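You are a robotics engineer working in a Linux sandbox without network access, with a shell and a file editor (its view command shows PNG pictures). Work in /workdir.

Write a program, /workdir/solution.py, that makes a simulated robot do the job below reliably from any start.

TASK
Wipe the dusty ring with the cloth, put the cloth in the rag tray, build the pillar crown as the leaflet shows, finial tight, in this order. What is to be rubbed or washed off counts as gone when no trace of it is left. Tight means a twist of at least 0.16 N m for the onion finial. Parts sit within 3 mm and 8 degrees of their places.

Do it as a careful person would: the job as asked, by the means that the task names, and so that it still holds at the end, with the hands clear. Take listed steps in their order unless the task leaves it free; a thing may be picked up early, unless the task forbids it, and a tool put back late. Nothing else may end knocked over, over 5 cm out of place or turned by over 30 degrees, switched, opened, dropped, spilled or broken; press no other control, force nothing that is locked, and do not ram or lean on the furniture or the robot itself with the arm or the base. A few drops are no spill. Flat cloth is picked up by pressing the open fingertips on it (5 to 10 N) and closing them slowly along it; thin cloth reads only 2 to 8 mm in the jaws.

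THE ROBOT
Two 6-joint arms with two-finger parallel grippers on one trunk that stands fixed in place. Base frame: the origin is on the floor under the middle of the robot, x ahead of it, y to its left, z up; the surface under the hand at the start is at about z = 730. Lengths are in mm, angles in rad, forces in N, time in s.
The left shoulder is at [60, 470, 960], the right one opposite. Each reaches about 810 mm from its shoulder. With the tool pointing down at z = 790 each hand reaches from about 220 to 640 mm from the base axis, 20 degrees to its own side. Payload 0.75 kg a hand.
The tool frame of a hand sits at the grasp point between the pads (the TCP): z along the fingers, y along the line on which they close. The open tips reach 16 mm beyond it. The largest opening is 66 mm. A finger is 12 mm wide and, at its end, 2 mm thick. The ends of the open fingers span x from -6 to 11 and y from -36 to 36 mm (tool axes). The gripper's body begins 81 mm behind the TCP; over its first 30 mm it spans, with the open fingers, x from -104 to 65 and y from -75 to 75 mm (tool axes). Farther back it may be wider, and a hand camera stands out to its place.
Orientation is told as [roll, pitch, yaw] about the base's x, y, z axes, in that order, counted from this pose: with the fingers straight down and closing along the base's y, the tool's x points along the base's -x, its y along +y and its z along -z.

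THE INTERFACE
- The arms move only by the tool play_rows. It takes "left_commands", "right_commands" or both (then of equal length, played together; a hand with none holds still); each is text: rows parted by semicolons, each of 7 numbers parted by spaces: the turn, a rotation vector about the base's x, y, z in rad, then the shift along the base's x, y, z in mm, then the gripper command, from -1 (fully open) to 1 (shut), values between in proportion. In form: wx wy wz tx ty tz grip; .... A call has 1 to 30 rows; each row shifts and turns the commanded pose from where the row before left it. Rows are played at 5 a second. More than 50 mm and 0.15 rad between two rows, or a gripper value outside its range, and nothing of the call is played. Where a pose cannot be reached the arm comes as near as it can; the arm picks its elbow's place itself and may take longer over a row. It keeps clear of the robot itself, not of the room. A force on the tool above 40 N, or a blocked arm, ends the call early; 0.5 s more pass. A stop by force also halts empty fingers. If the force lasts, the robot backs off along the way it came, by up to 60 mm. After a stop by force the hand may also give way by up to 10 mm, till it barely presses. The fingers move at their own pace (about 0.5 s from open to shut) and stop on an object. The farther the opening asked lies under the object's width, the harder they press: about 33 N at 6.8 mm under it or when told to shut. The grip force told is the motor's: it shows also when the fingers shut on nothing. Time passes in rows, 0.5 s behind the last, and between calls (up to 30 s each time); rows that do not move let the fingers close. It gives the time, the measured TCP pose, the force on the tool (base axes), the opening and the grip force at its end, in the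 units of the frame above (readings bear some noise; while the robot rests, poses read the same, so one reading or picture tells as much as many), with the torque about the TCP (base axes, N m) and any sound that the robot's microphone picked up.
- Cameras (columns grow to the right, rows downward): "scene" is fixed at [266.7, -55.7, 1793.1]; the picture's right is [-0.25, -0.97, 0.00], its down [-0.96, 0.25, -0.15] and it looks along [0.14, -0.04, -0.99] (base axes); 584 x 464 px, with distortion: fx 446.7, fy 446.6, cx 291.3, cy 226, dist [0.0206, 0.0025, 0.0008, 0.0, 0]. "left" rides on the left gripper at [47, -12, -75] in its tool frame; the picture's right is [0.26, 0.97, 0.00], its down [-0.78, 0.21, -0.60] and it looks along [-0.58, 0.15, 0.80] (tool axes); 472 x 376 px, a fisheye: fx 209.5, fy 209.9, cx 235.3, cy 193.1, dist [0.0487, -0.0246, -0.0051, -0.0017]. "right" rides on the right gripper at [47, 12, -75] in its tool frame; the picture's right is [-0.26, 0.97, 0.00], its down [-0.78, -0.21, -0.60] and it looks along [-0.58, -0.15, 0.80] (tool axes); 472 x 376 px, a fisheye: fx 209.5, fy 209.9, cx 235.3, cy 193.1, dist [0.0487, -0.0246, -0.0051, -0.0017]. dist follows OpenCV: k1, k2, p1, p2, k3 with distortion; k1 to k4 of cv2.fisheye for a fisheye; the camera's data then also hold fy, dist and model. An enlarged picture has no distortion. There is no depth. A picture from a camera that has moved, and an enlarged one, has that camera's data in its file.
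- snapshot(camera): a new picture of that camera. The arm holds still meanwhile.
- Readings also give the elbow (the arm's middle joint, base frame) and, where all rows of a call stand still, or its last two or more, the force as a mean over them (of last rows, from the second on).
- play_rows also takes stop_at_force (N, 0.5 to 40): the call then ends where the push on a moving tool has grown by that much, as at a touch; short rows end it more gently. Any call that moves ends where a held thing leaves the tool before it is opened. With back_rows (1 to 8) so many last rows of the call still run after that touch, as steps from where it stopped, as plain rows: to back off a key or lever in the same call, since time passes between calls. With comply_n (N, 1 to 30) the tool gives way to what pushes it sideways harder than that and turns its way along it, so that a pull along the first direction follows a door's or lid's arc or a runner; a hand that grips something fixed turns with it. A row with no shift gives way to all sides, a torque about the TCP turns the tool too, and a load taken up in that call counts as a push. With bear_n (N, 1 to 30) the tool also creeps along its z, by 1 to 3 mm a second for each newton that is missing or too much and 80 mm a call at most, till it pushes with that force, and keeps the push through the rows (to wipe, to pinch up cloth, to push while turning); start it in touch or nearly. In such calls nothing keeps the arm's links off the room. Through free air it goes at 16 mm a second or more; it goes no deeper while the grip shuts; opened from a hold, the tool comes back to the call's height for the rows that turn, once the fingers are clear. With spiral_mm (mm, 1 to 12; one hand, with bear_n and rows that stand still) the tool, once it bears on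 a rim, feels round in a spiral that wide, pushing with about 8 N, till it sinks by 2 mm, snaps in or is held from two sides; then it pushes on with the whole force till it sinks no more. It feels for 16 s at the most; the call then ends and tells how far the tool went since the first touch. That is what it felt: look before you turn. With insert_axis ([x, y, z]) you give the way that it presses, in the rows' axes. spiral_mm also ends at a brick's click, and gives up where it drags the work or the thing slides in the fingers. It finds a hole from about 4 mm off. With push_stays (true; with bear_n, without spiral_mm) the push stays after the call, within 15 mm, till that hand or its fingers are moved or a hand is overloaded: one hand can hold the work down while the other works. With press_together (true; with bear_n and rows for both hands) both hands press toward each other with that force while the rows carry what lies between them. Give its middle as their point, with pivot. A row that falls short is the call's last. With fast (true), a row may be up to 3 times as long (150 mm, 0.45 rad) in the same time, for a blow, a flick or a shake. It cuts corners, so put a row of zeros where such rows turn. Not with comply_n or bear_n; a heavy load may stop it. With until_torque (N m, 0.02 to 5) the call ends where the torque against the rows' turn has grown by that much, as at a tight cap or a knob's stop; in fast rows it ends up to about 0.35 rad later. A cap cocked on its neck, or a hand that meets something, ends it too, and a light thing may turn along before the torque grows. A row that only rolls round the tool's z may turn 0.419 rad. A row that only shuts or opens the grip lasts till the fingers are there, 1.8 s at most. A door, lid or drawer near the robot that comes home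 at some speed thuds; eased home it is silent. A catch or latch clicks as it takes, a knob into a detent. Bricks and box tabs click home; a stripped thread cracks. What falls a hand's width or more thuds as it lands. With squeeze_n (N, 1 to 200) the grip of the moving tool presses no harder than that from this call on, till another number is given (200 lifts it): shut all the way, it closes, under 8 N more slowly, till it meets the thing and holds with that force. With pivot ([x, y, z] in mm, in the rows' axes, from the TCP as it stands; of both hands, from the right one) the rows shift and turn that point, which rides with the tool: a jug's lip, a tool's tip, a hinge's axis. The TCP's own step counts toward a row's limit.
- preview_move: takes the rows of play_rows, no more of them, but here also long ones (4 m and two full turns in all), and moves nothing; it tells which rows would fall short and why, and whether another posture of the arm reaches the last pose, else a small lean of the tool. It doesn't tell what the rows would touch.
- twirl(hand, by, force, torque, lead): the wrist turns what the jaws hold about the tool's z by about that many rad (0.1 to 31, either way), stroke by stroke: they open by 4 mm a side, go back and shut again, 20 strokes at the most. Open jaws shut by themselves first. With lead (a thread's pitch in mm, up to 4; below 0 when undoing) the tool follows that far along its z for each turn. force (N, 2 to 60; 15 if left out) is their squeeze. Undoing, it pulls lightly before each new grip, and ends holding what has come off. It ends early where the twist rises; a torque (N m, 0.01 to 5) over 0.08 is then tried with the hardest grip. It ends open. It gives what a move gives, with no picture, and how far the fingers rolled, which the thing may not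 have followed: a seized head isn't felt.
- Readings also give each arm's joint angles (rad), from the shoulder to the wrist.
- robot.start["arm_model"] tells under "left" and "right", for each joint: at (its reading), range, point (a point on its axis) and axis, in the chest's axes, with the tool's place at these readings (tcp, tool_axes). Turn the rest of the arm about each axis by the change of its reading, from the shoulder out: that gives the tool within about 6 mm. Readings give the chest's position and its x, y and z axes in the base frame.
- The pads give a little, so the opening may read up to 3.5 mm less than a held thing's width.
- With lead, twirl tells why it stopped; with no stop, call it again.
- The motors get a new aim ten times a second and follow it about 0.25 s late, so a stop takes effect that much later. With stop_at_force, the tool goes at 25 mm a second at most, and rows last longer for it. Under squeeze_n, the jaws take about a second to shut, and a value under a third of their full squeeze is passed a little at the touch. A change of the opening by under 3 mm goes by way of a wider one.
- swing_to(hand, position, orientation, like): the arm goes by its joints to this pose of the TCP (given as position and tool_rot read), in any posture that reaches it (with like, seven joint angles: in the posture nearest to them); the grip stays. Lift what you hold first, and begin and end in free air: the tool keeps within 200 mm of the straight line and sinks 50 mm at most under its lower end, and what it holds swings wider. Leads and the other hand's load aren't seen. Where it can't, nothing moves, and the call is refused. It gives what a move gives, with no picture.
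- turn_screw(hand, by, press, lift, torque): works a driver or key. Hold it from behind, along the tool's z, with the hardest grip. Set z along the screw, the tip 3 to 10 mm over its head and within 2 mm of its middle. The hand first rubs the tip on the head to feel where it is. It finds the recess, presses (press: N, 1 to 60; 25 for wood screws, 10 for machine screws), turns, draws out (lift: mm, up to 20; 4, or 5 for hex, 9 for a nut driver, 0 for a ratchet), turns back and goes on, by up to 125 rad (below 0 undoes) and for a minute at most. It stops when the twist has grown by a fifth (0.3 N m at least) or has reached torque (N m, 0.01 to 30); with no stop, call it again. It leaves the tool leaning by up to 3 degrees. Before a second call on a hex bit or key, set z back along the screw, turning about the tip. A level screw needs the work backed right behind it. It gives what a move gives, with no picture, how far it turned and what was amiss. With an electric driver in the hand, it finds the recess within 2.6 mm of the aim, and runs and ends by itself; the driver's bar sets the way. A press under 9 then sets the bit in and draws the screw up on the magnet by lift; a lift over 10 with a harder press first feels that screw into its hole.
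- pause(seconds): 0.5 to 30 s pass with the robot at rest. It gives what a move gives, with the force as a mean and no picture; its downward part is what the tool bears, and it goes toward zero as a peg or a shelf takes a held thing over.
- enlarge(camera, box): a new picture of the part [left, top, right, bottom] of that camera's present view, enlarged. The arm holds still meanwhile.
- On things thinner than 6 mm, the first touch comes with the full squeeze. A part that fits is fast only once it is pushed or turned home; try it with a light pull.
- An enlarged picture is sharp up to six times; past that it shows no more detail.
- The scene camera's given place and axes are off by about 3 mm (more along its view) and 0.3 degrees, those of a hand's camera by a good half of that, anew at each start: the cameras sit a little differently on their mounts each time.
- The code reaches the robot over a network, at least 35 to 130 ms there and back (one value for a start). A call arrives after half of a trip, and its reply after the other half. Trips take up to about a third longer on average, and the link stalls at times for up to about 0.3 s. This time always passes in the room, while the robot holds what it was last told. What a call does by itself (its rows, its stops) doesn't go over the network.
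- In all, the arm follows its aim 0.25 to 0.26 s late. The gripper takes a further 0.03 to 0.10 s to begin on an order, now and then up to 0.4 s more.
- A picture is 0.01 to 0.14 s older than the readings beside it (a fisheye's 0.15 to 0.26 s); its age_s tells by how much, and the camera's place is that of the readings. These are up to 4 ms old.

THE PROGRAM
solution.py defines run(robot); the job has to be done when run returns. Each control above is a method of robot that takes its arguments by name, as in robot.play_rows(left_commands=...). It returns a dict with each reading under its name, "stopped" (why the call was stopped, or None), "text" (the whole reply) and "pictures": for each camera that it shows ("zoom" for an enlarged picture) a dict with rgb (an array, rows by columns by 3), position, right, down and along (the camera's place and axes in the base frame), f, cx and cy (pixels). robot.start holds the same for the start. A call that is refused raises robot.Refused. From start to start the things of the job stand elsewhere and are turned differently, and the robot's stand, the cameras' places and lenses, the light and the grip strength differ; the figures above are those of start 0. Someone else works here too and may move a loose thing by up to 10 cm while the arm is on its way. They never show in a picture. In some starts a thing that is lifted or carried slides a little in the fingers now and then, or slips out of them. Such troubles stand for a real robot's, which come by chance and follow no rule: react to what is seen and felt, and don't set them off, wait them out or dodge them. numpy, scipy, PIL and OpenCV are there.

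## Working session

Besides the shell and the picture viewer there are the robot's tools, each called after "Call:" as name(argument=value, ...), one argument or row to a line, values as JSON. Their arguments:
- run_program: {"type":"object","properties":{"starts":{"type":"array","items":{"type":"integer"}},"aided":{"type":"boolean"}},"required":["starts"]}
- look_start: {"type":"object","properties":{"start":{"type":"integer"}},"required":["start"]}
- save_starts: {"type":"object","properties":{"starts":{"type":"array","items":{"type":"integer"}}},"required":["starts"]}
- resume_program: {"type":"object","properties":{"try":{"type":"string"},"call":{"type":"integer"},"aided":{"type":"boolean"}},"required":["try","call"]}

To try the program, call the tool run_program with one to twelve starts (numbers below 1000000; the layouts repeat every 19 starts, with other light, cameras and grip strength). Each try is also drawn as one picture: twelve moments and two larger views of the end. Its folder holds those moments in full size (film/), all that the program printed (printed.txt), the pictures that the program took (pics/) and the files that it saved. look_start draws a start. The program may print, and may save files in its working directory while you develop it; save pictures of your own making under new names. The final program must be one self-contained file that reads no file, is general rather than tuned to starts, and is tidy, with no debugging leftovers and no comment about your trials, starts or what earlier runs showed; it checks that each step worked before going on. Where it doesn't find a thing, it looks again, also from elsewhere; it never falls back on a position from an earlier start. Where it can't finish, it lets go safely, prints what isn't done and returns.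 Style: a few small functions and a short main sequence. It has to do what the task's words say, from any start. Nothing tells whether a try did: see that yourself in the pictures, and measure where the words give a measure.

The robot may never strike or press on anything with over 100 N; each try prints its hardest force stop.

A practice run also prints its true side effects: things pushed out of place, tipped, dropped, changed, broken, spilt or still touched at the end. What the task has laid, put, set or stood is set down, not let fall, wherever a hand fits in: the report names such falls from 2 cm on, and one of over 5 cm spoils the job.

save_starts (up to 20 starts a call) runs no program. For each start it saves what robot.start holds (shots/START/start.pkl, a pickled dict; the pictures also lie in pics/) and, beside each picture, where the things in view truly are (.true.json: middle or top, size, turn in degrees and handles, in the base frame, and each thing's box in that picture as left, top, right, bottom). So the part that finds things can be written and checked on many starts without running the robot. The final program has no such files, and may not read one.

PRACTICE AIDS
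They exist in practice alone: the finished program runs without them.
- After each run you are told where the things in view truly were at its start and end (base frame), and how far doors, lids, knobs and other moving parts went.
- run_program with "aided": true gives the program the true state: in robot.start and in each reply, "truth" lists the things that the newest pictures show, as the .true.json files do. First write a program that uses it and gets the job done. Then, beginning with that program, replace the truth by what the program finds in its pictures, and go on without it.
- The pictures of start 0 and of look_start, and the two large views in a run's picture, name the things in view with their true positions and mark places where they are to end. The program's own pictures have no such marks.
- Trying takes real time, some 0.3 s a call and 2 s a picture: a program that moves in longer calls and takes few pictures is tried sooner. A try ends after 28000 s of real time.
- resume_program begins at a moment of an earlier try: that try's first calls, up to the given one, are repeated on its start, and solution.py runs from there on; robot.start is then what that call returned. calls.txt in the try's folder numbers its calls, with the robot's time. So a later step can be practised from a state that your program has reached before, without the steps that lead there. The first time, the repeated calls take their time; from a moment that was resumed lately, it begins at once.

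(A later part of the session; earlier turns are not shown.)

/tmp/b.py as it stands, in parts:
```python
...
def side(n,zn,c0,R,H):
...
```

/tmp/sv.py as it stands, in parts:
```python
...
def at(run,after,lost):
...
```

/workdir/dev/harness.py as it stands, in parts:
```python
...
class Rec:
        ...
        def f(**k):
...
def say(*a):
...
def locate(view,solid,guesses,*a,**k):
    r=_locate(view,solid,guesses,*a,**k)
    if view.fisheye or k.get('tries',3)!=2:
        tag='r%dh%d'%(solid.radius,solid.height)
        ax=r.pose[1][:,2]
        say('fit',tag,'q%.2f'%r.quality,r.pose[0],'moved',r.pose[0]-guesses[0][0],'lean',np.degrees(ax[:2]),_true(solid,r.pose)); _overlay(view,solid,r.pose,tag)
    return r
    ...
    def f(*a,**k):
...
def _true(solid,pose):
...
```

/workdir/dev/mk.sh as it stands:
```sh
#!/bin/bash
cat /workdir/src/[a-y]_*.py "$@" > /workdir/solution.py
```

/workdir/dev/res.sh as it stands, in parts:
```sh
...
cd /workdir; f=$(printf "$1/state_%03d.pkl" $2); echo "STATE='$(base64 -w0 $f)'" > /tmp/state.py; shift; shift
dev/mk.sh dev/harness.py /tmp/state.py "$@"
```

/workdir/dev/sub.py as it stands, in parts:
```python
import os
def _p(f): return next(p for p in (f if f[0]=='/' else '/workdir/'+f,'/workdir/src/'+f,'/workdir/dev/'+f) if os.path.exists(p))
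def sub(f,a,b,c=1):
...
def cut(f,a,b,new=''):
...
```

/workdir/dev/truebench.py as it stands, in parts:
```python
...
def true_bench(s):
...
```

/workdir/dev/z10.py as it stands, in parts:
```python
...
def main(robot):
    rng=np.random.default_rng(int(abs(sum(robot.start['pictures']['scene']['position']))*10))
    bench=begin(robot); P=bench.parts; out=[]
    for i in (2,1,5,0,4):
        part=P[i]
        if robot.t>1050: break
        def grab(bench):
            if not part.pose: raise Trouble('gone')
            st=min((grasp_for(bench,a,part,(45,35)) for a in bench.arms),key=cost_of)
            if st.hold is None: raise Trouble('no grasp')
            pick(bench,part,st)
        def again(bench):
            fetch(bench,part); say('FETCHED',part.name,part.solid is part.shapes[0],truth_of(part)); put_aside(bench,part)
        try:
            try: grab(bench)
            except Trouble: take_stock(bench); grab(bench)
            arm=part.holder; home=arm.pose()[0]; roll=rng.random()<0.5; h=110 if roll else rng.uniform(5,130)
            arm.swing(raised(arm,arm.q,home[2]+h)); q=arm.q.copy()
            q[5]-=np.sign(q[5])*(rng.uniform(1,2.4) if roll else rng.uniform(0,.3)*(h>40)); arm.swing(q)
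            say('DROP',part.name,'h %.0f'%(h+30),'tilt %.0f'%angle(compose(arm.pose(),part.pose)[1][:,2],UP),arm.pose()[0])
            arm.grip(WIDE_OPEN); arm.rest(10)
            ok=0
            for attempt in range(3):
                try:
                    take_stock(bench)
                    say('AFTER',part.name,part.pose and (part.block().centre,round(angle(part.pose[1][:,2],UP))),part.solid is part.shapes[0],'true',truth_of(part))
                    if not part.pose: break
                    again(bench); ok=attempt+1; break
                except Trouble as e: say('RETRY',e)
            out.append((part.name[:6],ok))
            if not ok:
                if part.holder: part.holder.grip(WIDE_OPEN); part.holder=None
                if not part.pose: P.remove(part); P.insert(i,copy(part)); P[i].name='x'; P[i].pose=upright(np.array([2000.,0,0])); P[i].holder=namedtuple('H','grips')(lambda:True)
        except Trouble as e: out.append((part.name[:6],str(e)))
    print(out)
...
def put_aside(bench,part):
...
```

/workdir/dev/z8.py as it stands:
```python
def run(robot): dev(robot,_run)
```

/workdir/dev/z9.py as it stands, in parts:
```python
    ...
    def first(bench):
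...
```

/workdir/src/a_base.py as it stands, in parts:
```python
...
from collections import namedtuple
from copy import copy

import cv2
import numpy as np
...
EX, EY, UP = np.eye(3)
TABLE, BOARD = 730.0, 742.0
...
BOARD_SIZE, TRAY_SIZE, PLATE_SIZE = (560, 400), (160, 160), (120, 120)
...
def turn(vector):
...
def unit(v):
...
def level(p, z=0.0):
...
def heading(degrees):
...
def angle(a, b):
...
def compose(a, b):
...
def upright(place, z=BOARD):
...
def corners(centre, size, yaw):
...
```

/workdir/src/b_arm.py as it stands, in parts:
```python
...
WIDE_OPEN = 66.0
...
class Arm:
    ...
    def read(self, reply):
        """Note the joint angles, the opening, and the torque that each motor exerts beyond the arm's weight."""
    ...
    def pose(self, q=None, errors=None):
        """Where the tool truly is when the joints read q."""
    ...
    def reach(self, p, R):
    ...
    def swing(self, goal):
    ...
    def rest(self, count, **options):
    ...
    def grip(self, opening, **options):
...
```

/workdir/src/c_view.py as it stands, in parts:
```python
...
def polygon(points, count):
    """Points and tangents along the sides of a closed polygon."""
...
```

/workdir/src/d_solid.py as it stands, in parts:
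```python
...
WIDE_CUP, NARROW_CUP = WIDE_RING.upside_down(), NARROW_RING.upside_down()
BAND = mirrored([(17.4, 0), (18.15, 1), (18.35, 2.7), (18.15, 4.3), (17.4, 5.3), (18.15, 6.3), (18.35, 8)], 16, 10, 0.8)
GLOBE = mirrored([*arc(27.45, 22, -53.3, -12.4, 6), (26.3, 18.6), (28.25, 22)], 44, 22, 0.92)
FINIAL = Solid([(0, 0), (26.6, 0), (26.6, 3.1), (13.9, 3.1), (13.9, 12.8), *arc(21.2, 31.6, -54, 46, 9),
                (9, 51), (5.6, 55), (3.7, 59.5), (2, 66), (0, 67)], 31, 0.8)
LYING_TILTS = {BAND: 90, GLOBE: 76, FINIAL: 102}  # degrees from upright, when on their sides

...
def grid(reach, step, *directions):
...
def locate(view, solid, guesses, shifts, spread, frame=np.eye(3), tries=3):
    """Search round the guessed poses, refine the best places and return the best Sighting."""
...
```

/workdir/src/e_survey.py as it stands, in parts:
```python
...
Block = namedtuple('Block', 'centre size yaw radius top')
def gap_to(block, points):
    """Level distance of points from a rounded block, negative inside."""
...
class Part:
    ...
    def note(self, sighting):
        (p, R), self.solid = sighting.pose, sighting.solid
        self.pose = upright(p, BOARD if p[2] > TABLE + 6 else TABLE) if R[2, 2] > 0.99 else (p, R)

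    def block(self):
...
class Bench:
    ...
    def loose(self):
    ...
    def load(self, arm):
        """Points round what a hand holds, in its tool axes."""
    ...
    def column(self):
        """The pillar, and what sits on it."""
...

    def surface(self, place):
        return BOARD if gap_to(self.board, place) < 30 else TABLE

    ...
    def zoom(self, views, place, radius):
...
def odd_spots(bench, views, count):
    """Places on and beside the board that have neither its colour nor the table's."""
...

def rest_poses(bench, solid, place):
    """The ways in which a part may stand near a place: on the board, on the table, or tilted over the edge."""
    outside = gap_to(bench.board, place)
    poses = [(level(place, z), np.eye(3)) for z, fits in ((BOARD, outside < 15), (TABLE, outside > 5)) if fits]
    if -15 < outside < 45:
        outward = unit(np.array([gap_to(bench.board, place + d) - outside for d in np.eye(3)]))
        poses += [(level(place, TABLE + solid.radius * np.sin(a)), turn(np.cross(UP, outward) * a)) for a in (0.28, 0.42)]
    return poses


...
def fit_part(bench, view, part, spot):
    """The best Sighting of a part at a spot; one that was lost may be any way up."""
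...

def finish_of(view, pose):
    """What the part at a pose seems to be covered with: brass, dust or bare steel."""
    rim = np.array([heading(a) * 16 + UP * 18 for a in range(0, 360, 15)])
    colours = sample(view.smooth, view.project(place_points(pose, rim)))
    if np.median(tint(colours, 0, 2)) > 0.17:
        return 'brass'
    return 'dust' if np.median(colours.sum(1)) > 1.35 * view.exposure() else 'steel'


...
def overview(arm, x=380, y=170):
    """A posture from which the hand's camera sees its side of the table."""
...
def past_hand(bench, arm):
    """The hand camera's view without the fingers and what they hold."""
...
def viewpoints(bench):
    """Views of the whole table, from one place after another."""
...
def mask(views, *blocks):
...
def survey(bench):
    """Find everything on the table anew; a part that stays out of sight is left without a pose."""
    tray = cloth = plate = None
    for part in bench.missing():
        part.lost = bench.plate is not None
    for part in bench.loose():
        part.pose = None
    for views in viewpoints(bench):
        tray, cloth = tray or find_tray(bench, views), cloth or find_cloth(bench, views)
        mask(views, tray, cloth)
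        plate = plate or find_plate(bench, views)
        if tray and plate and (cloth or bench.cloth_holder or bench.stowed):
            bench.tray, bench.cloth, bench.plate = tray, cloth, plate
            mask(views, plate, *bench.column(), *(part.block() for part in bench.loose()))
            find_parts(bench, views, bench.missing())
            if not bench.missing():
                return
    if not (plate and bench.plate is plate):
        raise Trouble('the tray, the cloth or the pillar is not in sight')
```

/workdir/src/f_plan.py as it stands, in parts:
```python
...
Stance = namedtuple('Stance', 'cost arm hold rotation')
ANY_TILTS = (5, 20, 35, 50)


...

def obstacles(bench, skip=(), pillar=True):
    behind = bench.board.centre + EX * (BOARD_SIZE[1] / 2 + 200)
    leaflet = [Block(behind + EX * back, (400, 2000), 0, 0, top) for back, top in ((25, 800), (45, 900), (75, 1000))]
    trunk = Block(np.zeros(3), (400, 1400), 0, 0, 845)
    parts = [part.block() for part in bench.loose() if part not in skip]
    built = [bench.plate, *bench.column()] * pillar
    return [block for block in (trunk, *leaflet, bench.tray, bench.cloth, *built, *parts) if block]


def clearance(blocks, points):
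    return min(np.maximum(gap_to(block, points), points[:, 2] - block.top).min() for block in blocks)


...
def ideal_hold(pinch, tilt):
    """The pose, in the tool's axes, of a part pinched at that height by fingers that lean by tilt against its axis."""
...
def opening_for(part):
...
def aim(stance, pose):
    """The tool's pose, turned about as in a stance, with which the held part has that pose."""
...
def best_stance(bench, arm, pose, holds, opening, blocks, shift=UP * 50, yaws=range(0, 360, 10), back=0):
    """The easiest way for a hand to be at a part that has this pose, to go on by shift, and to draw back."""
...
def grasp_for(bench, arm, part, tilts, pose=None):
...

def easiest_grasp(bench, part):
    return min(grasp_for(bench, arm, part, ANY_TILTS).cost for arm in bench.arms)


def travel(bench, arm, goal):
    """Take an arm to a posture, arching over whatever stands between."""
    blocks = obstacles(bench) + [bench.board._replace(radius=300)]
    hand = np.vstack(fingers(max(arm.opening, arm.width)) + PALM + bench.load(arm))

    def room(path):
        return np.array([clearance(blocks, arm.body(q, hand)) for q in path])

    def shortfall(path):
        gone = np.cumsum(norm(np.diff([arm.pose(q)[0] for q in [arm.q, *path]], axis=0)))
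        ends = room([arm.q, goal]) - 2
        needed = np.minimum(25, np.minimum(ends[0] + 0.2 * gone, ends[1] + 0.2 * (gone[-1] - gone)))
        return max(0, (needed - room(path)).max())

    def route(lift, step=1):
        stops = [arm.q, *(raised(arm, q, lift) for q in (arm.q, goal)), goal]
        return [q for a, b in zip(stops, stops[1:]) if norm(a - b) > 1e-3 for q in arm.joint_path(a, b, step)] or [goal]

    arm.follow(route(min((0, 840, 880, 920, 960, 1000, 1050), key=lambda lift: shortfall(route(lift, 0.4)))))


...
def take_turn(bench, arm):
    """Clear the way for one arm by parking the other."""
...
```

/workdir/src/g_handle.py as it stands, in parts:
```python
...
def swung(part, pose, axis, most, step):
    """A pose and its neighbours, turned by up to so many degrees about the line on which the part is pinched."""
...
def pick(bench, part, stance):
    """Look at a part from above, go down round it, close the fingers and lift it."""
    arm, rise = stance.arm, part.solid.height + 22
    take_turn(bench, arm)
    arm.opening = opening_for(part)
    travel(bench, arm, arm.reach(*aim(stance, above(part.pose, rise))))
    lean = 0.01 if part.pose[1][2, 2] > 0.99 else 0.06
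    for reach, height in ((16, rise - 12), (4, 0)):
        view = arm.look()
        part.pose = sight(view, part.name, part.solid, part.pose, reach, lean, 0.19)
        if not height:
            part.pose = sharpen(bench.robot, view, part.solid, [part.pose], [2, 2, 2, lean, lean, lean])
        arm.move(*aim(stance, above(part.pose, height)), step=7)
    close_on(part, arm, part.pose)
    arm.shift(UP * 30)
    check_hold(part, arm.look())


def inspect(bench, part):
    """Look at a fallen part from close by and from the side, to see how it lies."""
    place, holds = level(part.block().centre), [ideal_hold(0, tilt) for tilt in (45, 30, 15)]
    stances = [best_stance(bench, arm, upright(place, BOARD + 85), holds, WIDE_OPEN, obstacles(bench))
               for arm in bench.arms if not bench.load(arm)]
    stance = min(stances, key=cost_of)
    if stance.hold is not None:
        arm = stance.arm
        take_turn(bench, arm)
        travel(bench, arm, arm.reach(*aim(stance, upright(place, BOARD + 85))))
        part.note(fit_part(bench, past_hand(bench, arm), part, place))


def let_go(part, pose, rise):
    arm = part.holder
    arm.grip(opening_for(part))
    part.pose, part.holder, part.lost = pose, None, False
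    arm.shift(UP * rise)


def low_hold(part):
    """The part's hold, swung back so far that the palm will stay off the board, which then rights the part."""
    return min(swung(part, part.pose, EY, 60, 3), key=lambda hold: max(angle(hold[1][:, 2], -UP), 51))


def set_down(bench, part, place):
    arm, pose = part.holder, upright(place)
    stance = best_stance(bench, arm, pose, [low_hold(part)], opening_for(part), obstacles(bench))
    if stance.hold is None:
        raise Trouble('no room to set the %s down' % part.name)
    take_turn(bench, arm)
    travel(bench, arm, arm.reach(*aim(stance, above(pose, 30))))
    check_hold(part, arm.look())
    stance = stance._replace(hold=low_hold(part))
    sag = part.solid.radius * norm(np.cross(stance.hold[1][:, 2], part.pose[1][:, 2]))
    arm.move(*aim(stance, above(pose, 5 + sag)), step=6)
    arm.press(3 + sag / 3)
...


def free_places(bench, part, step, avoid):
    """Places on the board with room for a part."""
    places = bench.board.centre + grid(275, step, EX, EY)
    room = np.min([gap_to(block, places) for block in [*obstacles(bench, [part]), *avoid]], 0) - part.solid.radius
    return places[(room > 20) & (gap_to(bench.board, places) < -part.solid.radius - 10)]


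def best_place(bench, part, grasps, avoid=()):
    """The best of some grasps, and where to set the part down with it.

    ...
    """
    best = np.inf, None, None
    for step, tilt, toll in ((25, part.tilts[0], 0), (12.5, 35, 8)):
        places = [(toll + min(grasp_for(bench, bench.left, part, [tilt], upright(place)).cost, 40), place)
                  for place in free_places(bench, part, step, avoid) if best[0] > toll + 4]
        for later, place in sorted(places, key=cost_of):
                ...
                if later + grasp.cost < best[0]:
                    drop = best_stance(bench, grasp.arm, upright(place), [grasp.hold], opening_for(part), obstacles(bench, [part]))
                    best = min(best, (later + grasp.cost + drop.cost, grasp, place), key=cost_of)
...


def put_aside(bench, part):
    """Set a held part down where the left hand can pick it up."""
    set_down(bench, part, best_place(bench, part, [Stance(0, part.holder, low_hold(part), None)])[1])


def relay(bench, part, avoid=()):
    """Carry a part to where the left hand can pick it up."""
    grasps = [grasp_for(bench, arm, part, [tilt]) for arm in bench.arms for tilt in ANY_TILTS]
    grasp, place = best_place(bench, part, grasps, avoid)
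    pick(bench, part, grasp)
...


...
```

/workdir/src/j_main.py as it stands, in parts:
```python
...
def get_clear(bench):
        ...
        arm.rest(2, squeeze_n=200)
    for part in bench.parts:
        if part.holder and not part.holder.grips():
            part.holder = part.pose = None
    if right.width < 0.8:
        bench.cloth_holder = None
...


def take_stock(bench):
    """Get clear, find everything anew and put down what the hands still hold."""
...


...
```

View /tmp/a.png

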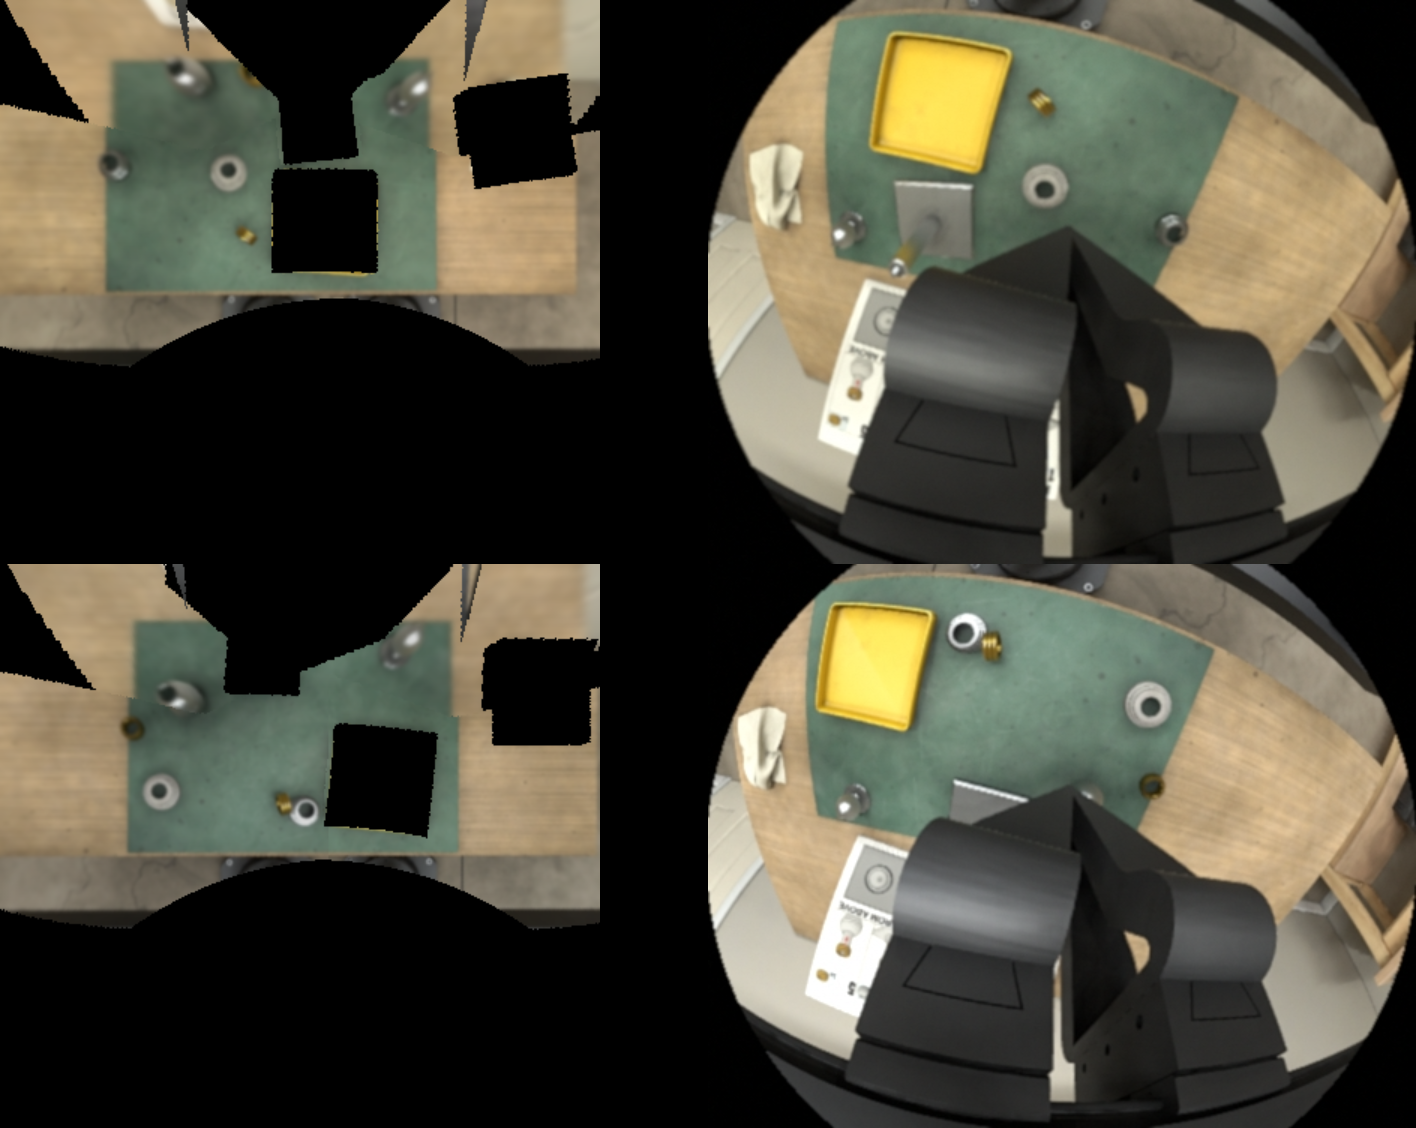

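```bash
cd /workdir && cat > /tmp/sv2.py <<'E'
exec(open('/tmp/sv.py').read().split('ims=[]')[0])
for run,after,idx in [a.split(':') for a in sys.argv[1:]]:
    run='044_start'+run; after=int(after)
    L=open('runs/%s/log.txt'%run).read().split('\n'); n=next(int(l.split()[0]) for l in L if ' survey' in l and int(l.split()[0])>after)
    b,views=at(run,n,1); part=b.parts[int(idx)]; part.lost=True
    for spot in odd_spots(b,views,9):
        v=b.zoom(views,spot,85); f=fit_part(b,v,part,spot)
        print('  ',spot[:2],'score %.1f q %.2f'%(f.score,f.quality),f.pose[0].round(),round(angle(f.pose[1][:,2],UP)),finish_of(v,f.pose))
E
python3 /tmp/sv2.py 1:150:1 9:170:1 17:150:1 14:60:2
```

```text
044_start1 [170, 171] tray (array([377.5,   7.5,   0. ]), np.float64(0.0))
 spots [(620, 230), (590, -130), (455, 167), (472, 360), (620, 135), (357, 137), (627, 360), (557, 362), (292, -35)]
   [620. 230.] score 7.1 q 0.14 [634. 254. 742.] 1 steel
   [ 590. -130.] score 6.5 q 0.12 [ 582. -122.  742.] 2 steel
   [455.  167.5] score 16.0 q 0.32 [465. 170. 742.] 2 dust
   [472.5 360. ] score 17.6 q 0.34 [478. 368. 742.] 5 steel
   [620. 135.] score 13.6 q 0.46 [630. 131. 742.] 4 brass
   [357.5 137.5] score 9.2 q 0.25 [361. 136. 760.] 88 steel
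   [627.5 360. ] score -5.1 q -0.14 [657. 346. 760.] 92 steel
   [557.5 362.5] score -5.0 q -0.09 [567. 381. 761.] 86 dust
   [292.5 -35. ] score 3.9 q 0.35 [308. -49. 760.] 90 steel
044_start9 [190, 191] tray (array([ 367.5, -115. ,    0. ]), np.float64(0.0))
 spots [(590, 170), (520, -217), (362, 235), (532, 67), (377, 112), (635, 272), (560, 10), (530, 280), (640, -232)]
   [590. 170.] score 9.5 q 0.18 [605. 192. 742.] 3 steel
   [ 520.  -217.5] score 7.3 q 0.14 [ 515. -212.  742.] 4 steel
   [362.5 235. ] score 14.6 q 0.31 [373. 242. 742.] 3 dust
   [532.5  67.5] score 17.1 q 0.45 [538.  67. 742.] 1 brass
   [377.5 112.5] score 23.5 q 0.51 [383. 109. 743.] 4 dust
   [635.  272.5] score -6.5 q -0.17 [643. 259. 761.] 88 dust
   [560.  10.] score 3.1 q 0.31 [578.   3. 760.] 90 steel
   [530. 280.] score -3.8 q -0.11 [505. 300. 760.] 87 steel
   [ 640.  -232.5] score -1.6 q -0.11 [ 657. -212.  760.] 90 dust
044_start17 [166, 167] tray (array([387.5, -87.5,   0. ]), np.float64(1.4660765716752369))
 spots [(610, -117), (525, 242), (367, 275), (345, 65), (475, 327), (642, -212), (632, 325), (550, 327)]
   [ 610.  -117.5] score 8.5 q 0.16 [ 603. -111.  742.] 2 steel
   [525.  242.5] score 9.9 q 0.19 [531. 267. 742.] 1 steel
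   [367.5 275. ] score 15.8 q 0.33 [375. 285. 742.] 5 dust
   [345.  65.] score 21.1 q 0.41 [338.  41. 742.] 6 dust
   [475.  327.5] score 24.4 q 0.46 [478. 332. 742.] 0 brass
   [ 642.5 -212.5] score -4.4 q -0.09 [ 643. -220.  760.] 90 dust
   [632.5 325. ] score -5.3 q -0.14 [650. 309. 760.] 89 dust
   [550.  327.5] score -2.8 q -0.07 [526. 321. 738.] 26 steel
044_start14 [65, 66] tray (array([327.5, -30. ,   0. ]), np.float64(0.0))
 spots [(435, 305), (577, 222), (465, 247), (325, 107), (540, 395), (335, 305), (587, 412), (592, 282), (592, 347)]
   [435. 305.] score 2.8 q 0.04 [449. 304. 764.] 76 steel
   [577.5 222.5] score 5.1 q 0.07 [580. 222. 742.] 4 steel
   [465.  247.5] score 26.2 q 0.36 [462. 258. 742.] 2 dust
   [325.  107.5] score 12.9 q 0.18 [326. 110. 741.] 5 brass
   [540. 395.] score 18.6 q 0.26 [534. 372. 742.] 2 steel
   [335. 305.] score 7.6 q 0.10 [338. 291. 742.] 1 steel
   [587.5 412.5] score -1.4 q -0.02 [564. 387. 763.] 77 steel
   [592.5 282.5] score 0.9 q 0.01 [589. 265. 764.] 70 dust
   [592.5 347.5] score 4.3 q 0.07 [557. 319. 764.] 78 steel
```

```bash
cd /workdir && python3 - <<'E'
import sys; sys.path.insert(0,'/workdir/dev')
from sub import *
sub('d_solid.py','LYING_TILTS = {BAND: 90, GLOBE: 76, FINIAL: 102}','LYING_TILTS = {BAND: [90], GLOBE: [45, 60, 76], FINIAL: [102], NARROW_CUP: [69], WIDE_CUP: [55]}')
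sub('d_solid.py','  # degrees from upright, when on their sides','  # degrees from upright')
cut('e_survey.py','def rest_poses','def finish_of','''def rest_poses(solid, place, step, floor):
    """The ways in which a part may stand near a place: on a step, on the floor beside it, or tilted over its edge."""
    outside = gap_to(step, place)
    poses = [upright(place, z) for z, fits in ((step.top, outside < 15), (floor, outside > 5)) if fits]
    if -15 < outside < 45:
        outward = unit(np.array([gap_to(step, place + d) - outside for d in np.eye(3)]))
        poses += [(level(place, floor + solid.radius * np.sin(a)), turn(np.cross(UP, outward) * a)) for a in (0.28, 0.42)]
    return poses


def lying_poses(solid, place, floor):
    """The ways in which a part may lie on its side at a place."""
    poses = []
    for tilt in np.radians(LYING_TILTS.get(solid, [])):
        z = floor + (solid.section @ [np.sin(tilt), -np.cos(tilt)]).max()
        turns = [turn(UP * yaw) @ turn(EY * tilt) for yaw in np.radians(range(0, 360, 15))]
        poses += [(level(place - R[:, 2] * solid.height / 2, z), R) for R in turns]
    return poses


def fit_part(bench, view, part, spot, any_way=False):
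    """The best Sighting of a part at a spot; one that was lost may be upside down."""
    found, lean = [], 0.1 if any_way else 0.03
    for solid in part.shapes if part.lost else [part.solid]:
        guesses = rest_poses(solid, spot, bench.board, TABLE)
        if any_way:
            guesses += rest_poses(solid, spot, bench.plate, BOARD) + lying_poses(solid, spot, bench.surface(spot))
        found.append(locate(view, solid, guesses, grid(24, 1.2, EX, EY), [2, 2, 1, lean, lean, lean], tries=2 + any_way))
    return max(found, key=lambda f: f.score)


''')
sub('e_survey.py','''        self.pose = upright(p, BOARD if p[2] > TABLE + 6 else TABLE) if R[2, 2] > 0.99 else (p, R)
''','''        floor = TABLE if p[2] < TABLE + 6 else BOARD if p[2] < BOARD + 7 else p[2]
        self.pose = upright(p, floor) if R[2, 2] > 0.99 else (p, R)
''')
sub('e_survey.py','''    def surface(self, place):
        return BOARD if gap_to(self.board, place) < 30 else TABLE''','''    def surface(self, place):
        return BOARD if gap_to(self.board, place) < 5 else TABLE''')
cut('f_plan.py','def obstacles','def clearance','''def walls(block, parts):
    """The tray or the plate as obstacles: whole, or only its rim where one of these parts has fallen on it."""
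    if not any(part.lost and not part.holder and gap_to(block, part.block().centre) < 20 for part in parts):
        return [block]
    return [Block(block.centre + heading(np.degrees(block.yaw) + a) * block.size[0] / 2, (0, block.size[0]),
                  block.yaw + np.radians(a), 0, block.top - 3) for a in range(0, 360, 90)]


def obstacles(bench, skip=(), pillar=True):
    behind = bench.board.centre + EX * (BOARD_SIZE[1] / 2 + 200)
    leaflet = [Block(behind + EX * back, (400, 2000), 0, 0, top) for back, top in ((25, 800), (45, 900), (75, 1000))]
    trunk = Block(np.zeros(3), (400, 1400), 0, 0, 845)
    parts = [part.block() for part in bench.loose() if part not in skip]
    built = [*walls(bench.plate, skip), *bench.column()] * pillar
    return [block for block in (trunk, *leaflet, *walls(bench.tray, skip), bench.cloth, *built, *parts) if block]


''')
cut('f_plan.py','def easiest_grasp','def travel','''def any_grasps(bench, part):
    """The stances in which either hand could take a part to carry it."""
    tilts = (5, 20, 35, 50) + (70, 90) * int(part.pose[1][2, 2] < 0.8)
    return [grasp_for(bench, arm, part, [tilt]) for arm in bench.arms for tilt in tilts]


def easiest_grasp(bench, part):
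    return min(grasp.cost for grasp in any_grasps(bench, part))


''')
sub('f_plan.py','ANY_TILTS = (5, 20, 35, 50)\n','')
sub('g_handle.py','''    grasps = [grasp_for(bench, arm, part, [tilt]) for arm in bench.arms for tilt in ANY_TILTS]
    grasp, place = best_place(bench, part, grasps, avoid)''','''    grasp, place = best_place(bench, part, any_grasps(bench, part), avoid)''')
cut('g_handle.py','def inspect','def let_go')
sub('g_handle.py','''def low_hold(part):
    """The part's hold, swung back so far that the palm will stay off the board, which then rights the part."""
    return min(swung(part, part.pose, EY, 60, 3), key=lambda hold: max(angle(hold[1][:, 2], -UP), 51))''','''def low_hold(part, hold):
    """A hold, swung back so far that the palm will stay off the board, which then rights the part."""
    most = 45 + 0.6 * part.solid.pinch
    return min(swung(part, hold, EY, 60, 3), key=lambda other: max(angle(other[1][:, 2], -UP), most))''')
sub('g_handle.py','[low_hold(part)]','[low_hold(part, part.pose)]')
sub('g_handle.py','hold=low_hold(part))','hold=low_hold(part, part.pose))')
sub('g_handle.py','Stance(0, part.holder, low_hold(part), None)','Stance(0, part.holder, part.pose, None)')
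sub('g_handle.py','''    best = np.inf, None, None
    for step''','''    best, blocks = (np.inf, None, None), obstacles(bench, [part]) + [bench.tray, bench.plate]
    for step''')
sub('g_handle.py','[grasp.hold], opening_for(part), obstacles(bench, [part]))','[low_hold(part, grasp.hold)], opening_for(part), blocks)')
sub('g_handle.py','''def free_places(bench, part, step, avoid):''','''def free_places(bench, part, step, blocks):''')
sub('g_handle.py','for block in [*obstacles(bench, [part]), *avoid]]','for block in blocks]')
sub('g_handle.py','free_places(bench, part, step, avoid) if','free_places(bench, part, step, [*blocks, *avoid]) if')
sub('g_handle.py','lean, 0.19)','lean, 0.15)')
sub('j_main.py','''    for part in bench.loose():
        if part.lost:
            inspect(bench, part)
''','''    for part in bench.parts:
        if part.lost and not part.fitted:
            any(inspect(bench, part, spot) for spot in suspects(bench, part))
''')
sub('j_main.py','def take_stock','''def suspects(bench, part):
    """Places where a fallen part may be, the likeliest first."""
    if part.pose:
        yield level(part.pose[0])
    part.pose, spots = None, []
    for arm in bench.arms:
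        travel(bench, arm, overview(arm))
    for views in islice(viewpoints(bench), 2):
        mask(views, bench.tray, bench.cloth, bench.plate, *bench.column(), *(other.block() for other in bench.loose()))
        spots += odd_spots(bench, views, 2)
    yield from spots
    for block in [bench.plate] + [bench.tray] * (not bench.stowed):
        yield from corners(block.centre, (64, 64), block.yaw)


def inspect(bench, part, spot):
    """Look at a spot from close by and from the side; tells whether a fallen part is there, and notes how it lies."""
    pose, holds = upright(spot, BOARD + 85), [ideal_hold(0, tilt) for tilt in (45, 30, 15)]
    stance = min((best_stance(bench, arm, pose, holds, WIDE_OPEN, obstacles(bench))
                  for arm in bench.arms if not bench.load(arm)), key=cost_of)
    if stance.hold is None:
        return bool(part.pose)
    take_turn(bench, stance.arm)
    stance.arm.opening = WIDE_OPEN
    travel(bench, stance.arm, stance.arm.reach(*aim(stance, pose)))
    found = fit_part(bench, past_hand(bench, stance.arm), part, spot, any_way=True)
    say('found', '%.1f %.2f' % found[:2], found.pose[0], angle(found.pose[1][:, 2], UP), _true(found.solid, found.pose))
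    there = found.quality > 0.2 and found.score > 8
    if there:
        part.note(found)
    return there


def take_stock''')
sub('a_base.py','from copy import copy\n','from copy import copy\nfrom itertools import islice\n')
E
grep -n "ANY_TILTS\|surface(" src/*.py; sed -n '/^def best_place/,/^def put_aside/p' src/g_handle.py
```

```text
src/e_survey.py:97:    def surface(self, place):
src/e_survey.py:178:    return Block(patch.mean(0), size, np.radians(degrees), 0, bench.surface(patch.mean(0)) + 35)
src/e_survey.py:239:            guesses += rest_poses(solid, spot, bench.plate, BOARD) + lying_poses(solid, spot, bench.surface(spot))
src/i_cloth.py:27:    place = level(bench.cloth.centre, bench.surface(bench.cloth.centre))
src/i_cloth.py:53:    pose = level(bed.centre, bench.surface(bed.centre) + 22), turn(UP * bed.yaw)
def best_place(bench, part, grasps, avoid=()):
    """The best of some grasps, and where to set the part down with it.

    Best is a place where the left hand can take it as it needs to, next one where it can take it at all.
    """
    best, blocks = (np.inf, None, None), obstacles(bench, [part]) + [bench.tray, bench.plate]
    for step, tilt, toll in ((25, part.tilts[0], 0), (12.5, 35, 8)):
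        places = [(toll + min(grasp_for(bench, bench.left, part, [tilt], upright(place)).cost, 40), place)
                  for place in free_places(bench, part, step, [*blocks, *avoid]) if best[0] > toll + 4]
        for later, place in sorted(places, key=cost_of):
            for grasp in grasps:
                if later + grasp.cost < best[0]:
                    drop = best_stance(bench, grasp.arm, upright(place), [low_hold(part, grasp.hold)], opening_for(part), blocks)
                    best = min(best, (later + grasp.cost + drop.cost, grasp, place), key=cost_of)
    if best[1] is None:
        raise Trouble('no way to move the %s' % part.name)
    return best[1:]


def put_aside(bench, part):
```

```bash
cd /workdir && python3 - <<'E'
import sys; sys.path.insert(0,'/workdir/dev')
from sub import *
sub('e_survey.py','gap_to(self.board, place) < 5 else','gap_to(self.board, place) < 15 else')
cut('z10.py',"            arm=part.holder; home=","            ok=0","""            arm=part.holder; kind=rng.choice(list({2:'AAB',1:'AAB',5:'AAAC',0:'CCD',4:'AABD'}[i]))
            if kind=='A':
                pl=bench.board.centre+grid(150,25,EX,EY); room=np.min([gap_to(b,pl) for b in obstacles(bench)]+[-gap_to(bench.board,pl)],0)
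                spots=[(x,95) for x in pl[np.argsort(-room)[:30]]]
            elif kind=='C': spots=[(bench.tray.centre+heading(a)*rng.uniform(0,30),45) for a in range(0,360,60)]
            else: spots=[(x,45) for x in polygon(corners(bench.plate.centre,(96,96) if kind=='B' else (135,135),bench.plate.yaw),2)[0]]
            spots=[(best_stance(bench,arm,upright(x,BOARD+h),[part.pose],66,obstacles(bench)),x,h) for x,h in spots]
            spots=[s for s in spots if s[0].cost<8]
            if not spots: say('SKIP',kind); put_aside(bench,part); continue
            st,x,h=spots[0]; take_turn(bench,arm); travel(bench,arm,arm.reach(*aim(st,upright(x,BOARD+h))))
            if kind=='A':
                q=arm.q.copy(); q[5]-=np.sign(q[5])*rng.uniform(1.8,2.6); arm.swing(q)
            say('DROP',part.name,kind,'tilt %.0f'%angle(compose(arm.pose(),part.pose)[1][:,2],UP),arm.pose()[0])
            arm.grip(WIDE_OPEN); arm.rest(10); arm.grip(0)
""")
sub('z10.py','out.append((part.name[:6],ok))','out.append((part.name[:6],str(kind),ok))')
sub('z10.py','for i in (2,1,5,0,4):','for i in (5,1,4,0,2):')
sub('z10.py','robot.t>1050','robot.t>1000')
sub('z10.py',"P[i].name='x';","P[i].name='x'; P[i].lost=False;")
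sub('harness.py',"if view.fisheye or k.get('tries',3)!=2:","if 'tries' not in k:")
E
dev/mk.sh dev/harness.py dev/z8.py && (timeout 500 python3 dev/mock.py 8 2 > /tmp/o1 2>&1 & timeout 500 python3 dev/mock.py 1 15 > /tmp/o2 2>&1; wait); cat /tmp/o1 /tmp/o2
cat > /tmp/t5.py <<'E'
exec(open('/workdir/dev/truebench.py').read().split("if __name__")[0])
b=true_bench(7)
for part in (b.finial,b.rings[1],b.rings[2],b.rings[4]):
  part.solid=part.shapes[0]; home=part.pose; part.lost=True
  for place in ([386,28,0],[560,-250,0.]):
    o=[]
    for pose in lying_poses(part.solid,np.array(place,float),BOARD)[:24:2]:
        part.pose=pose; c=grasp_for(b,b.left,part,part.tilts).cost
        try: g,pl=best_place(b,part,any_grasps(b,part)); o.append('%.0f/%s%.0f:%.0f'%(c,g.arm.side[0],angle(g.hold[1][:,2],-UP),g.cost))
        except Trouble: o.append('%.0f/--'%c)
    print(part.name,place,*o,flush=True)
  part.pose=home
E
timeout 400 python3 /tmp/t5.py
```

```text
8 t 523 calls 268 cpu 58 relays 1 low {}
2 t 520 calls 274 cpu 47 relays 1 low {}
1 t 507 calls 267 cpu 38 relays 1 low {}
15 t 516 calls 271 cpu 41 relays 1 low {}
finial [386, 28, 0] inf/l90:2 inf/-- inf/-- inf/-- inf/-- inf/l90:2 inf/l90:2 inf/-- inf/-- inf/-- inf/r70:6 inf/r90:2
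finial [560, -250, 0.0] inf/-- inf/-- inf/r90:7 inf/-- inf/r90:1 inf/r70:1 inf/r90:2 inf/r90:2 inf/r90:1 inf/r90:1 inf/r90:1 inf/r90:3
first band [386, 28, 0] inf/l90:3 inf/-- inf/-- inf/-- inf/l70:8 10/l70:3 inf/l90:2 inf/-- inf/-- inf/-- inf/-- inf/l90:3
first band [560, -250, 0.0] inf/r90:1 inf/r90:3 inf/r90:2 inf/-- inf/r70:1 inf/r70:1 inf/r70:2 inf/r70:2 inf/r70:1 inf/r70:1 inf/r90:1 inf/r90:0
globe [386, 28, 0] 0/l50:0 1/l20:1 4/l20:1 4/l5:3 inf/r35:4 2/l20:3 4/l5:2 3/l20:1 1/l35:2 4/l70:4 inf/l70:7 4/l50:3
globe [560, -250, 0.0] inf/r50:0 inf/r50:1 inf/r50:0 inf/r50:1 inf/r35:1 inf/r20:1 inf/r20:2 inf/-- inf/r20:1 inf/r20:1 inf/r35:0 inf/r35:2
bright ring [386, 28, 0] 4/l70:1 3/l35:3 4/l20:4 9/l20:7 3/l50:3 4/l50:4 8/l70:2 3/l50:3 3/l70:3 inf/l70:4 inf/-- inf/l90:3
```

```bash
cd /workdir && dev/mk.sh dev/harness.py dev/z10.py && python3 -m py_compile solution.py
```

```text
(no output)
```

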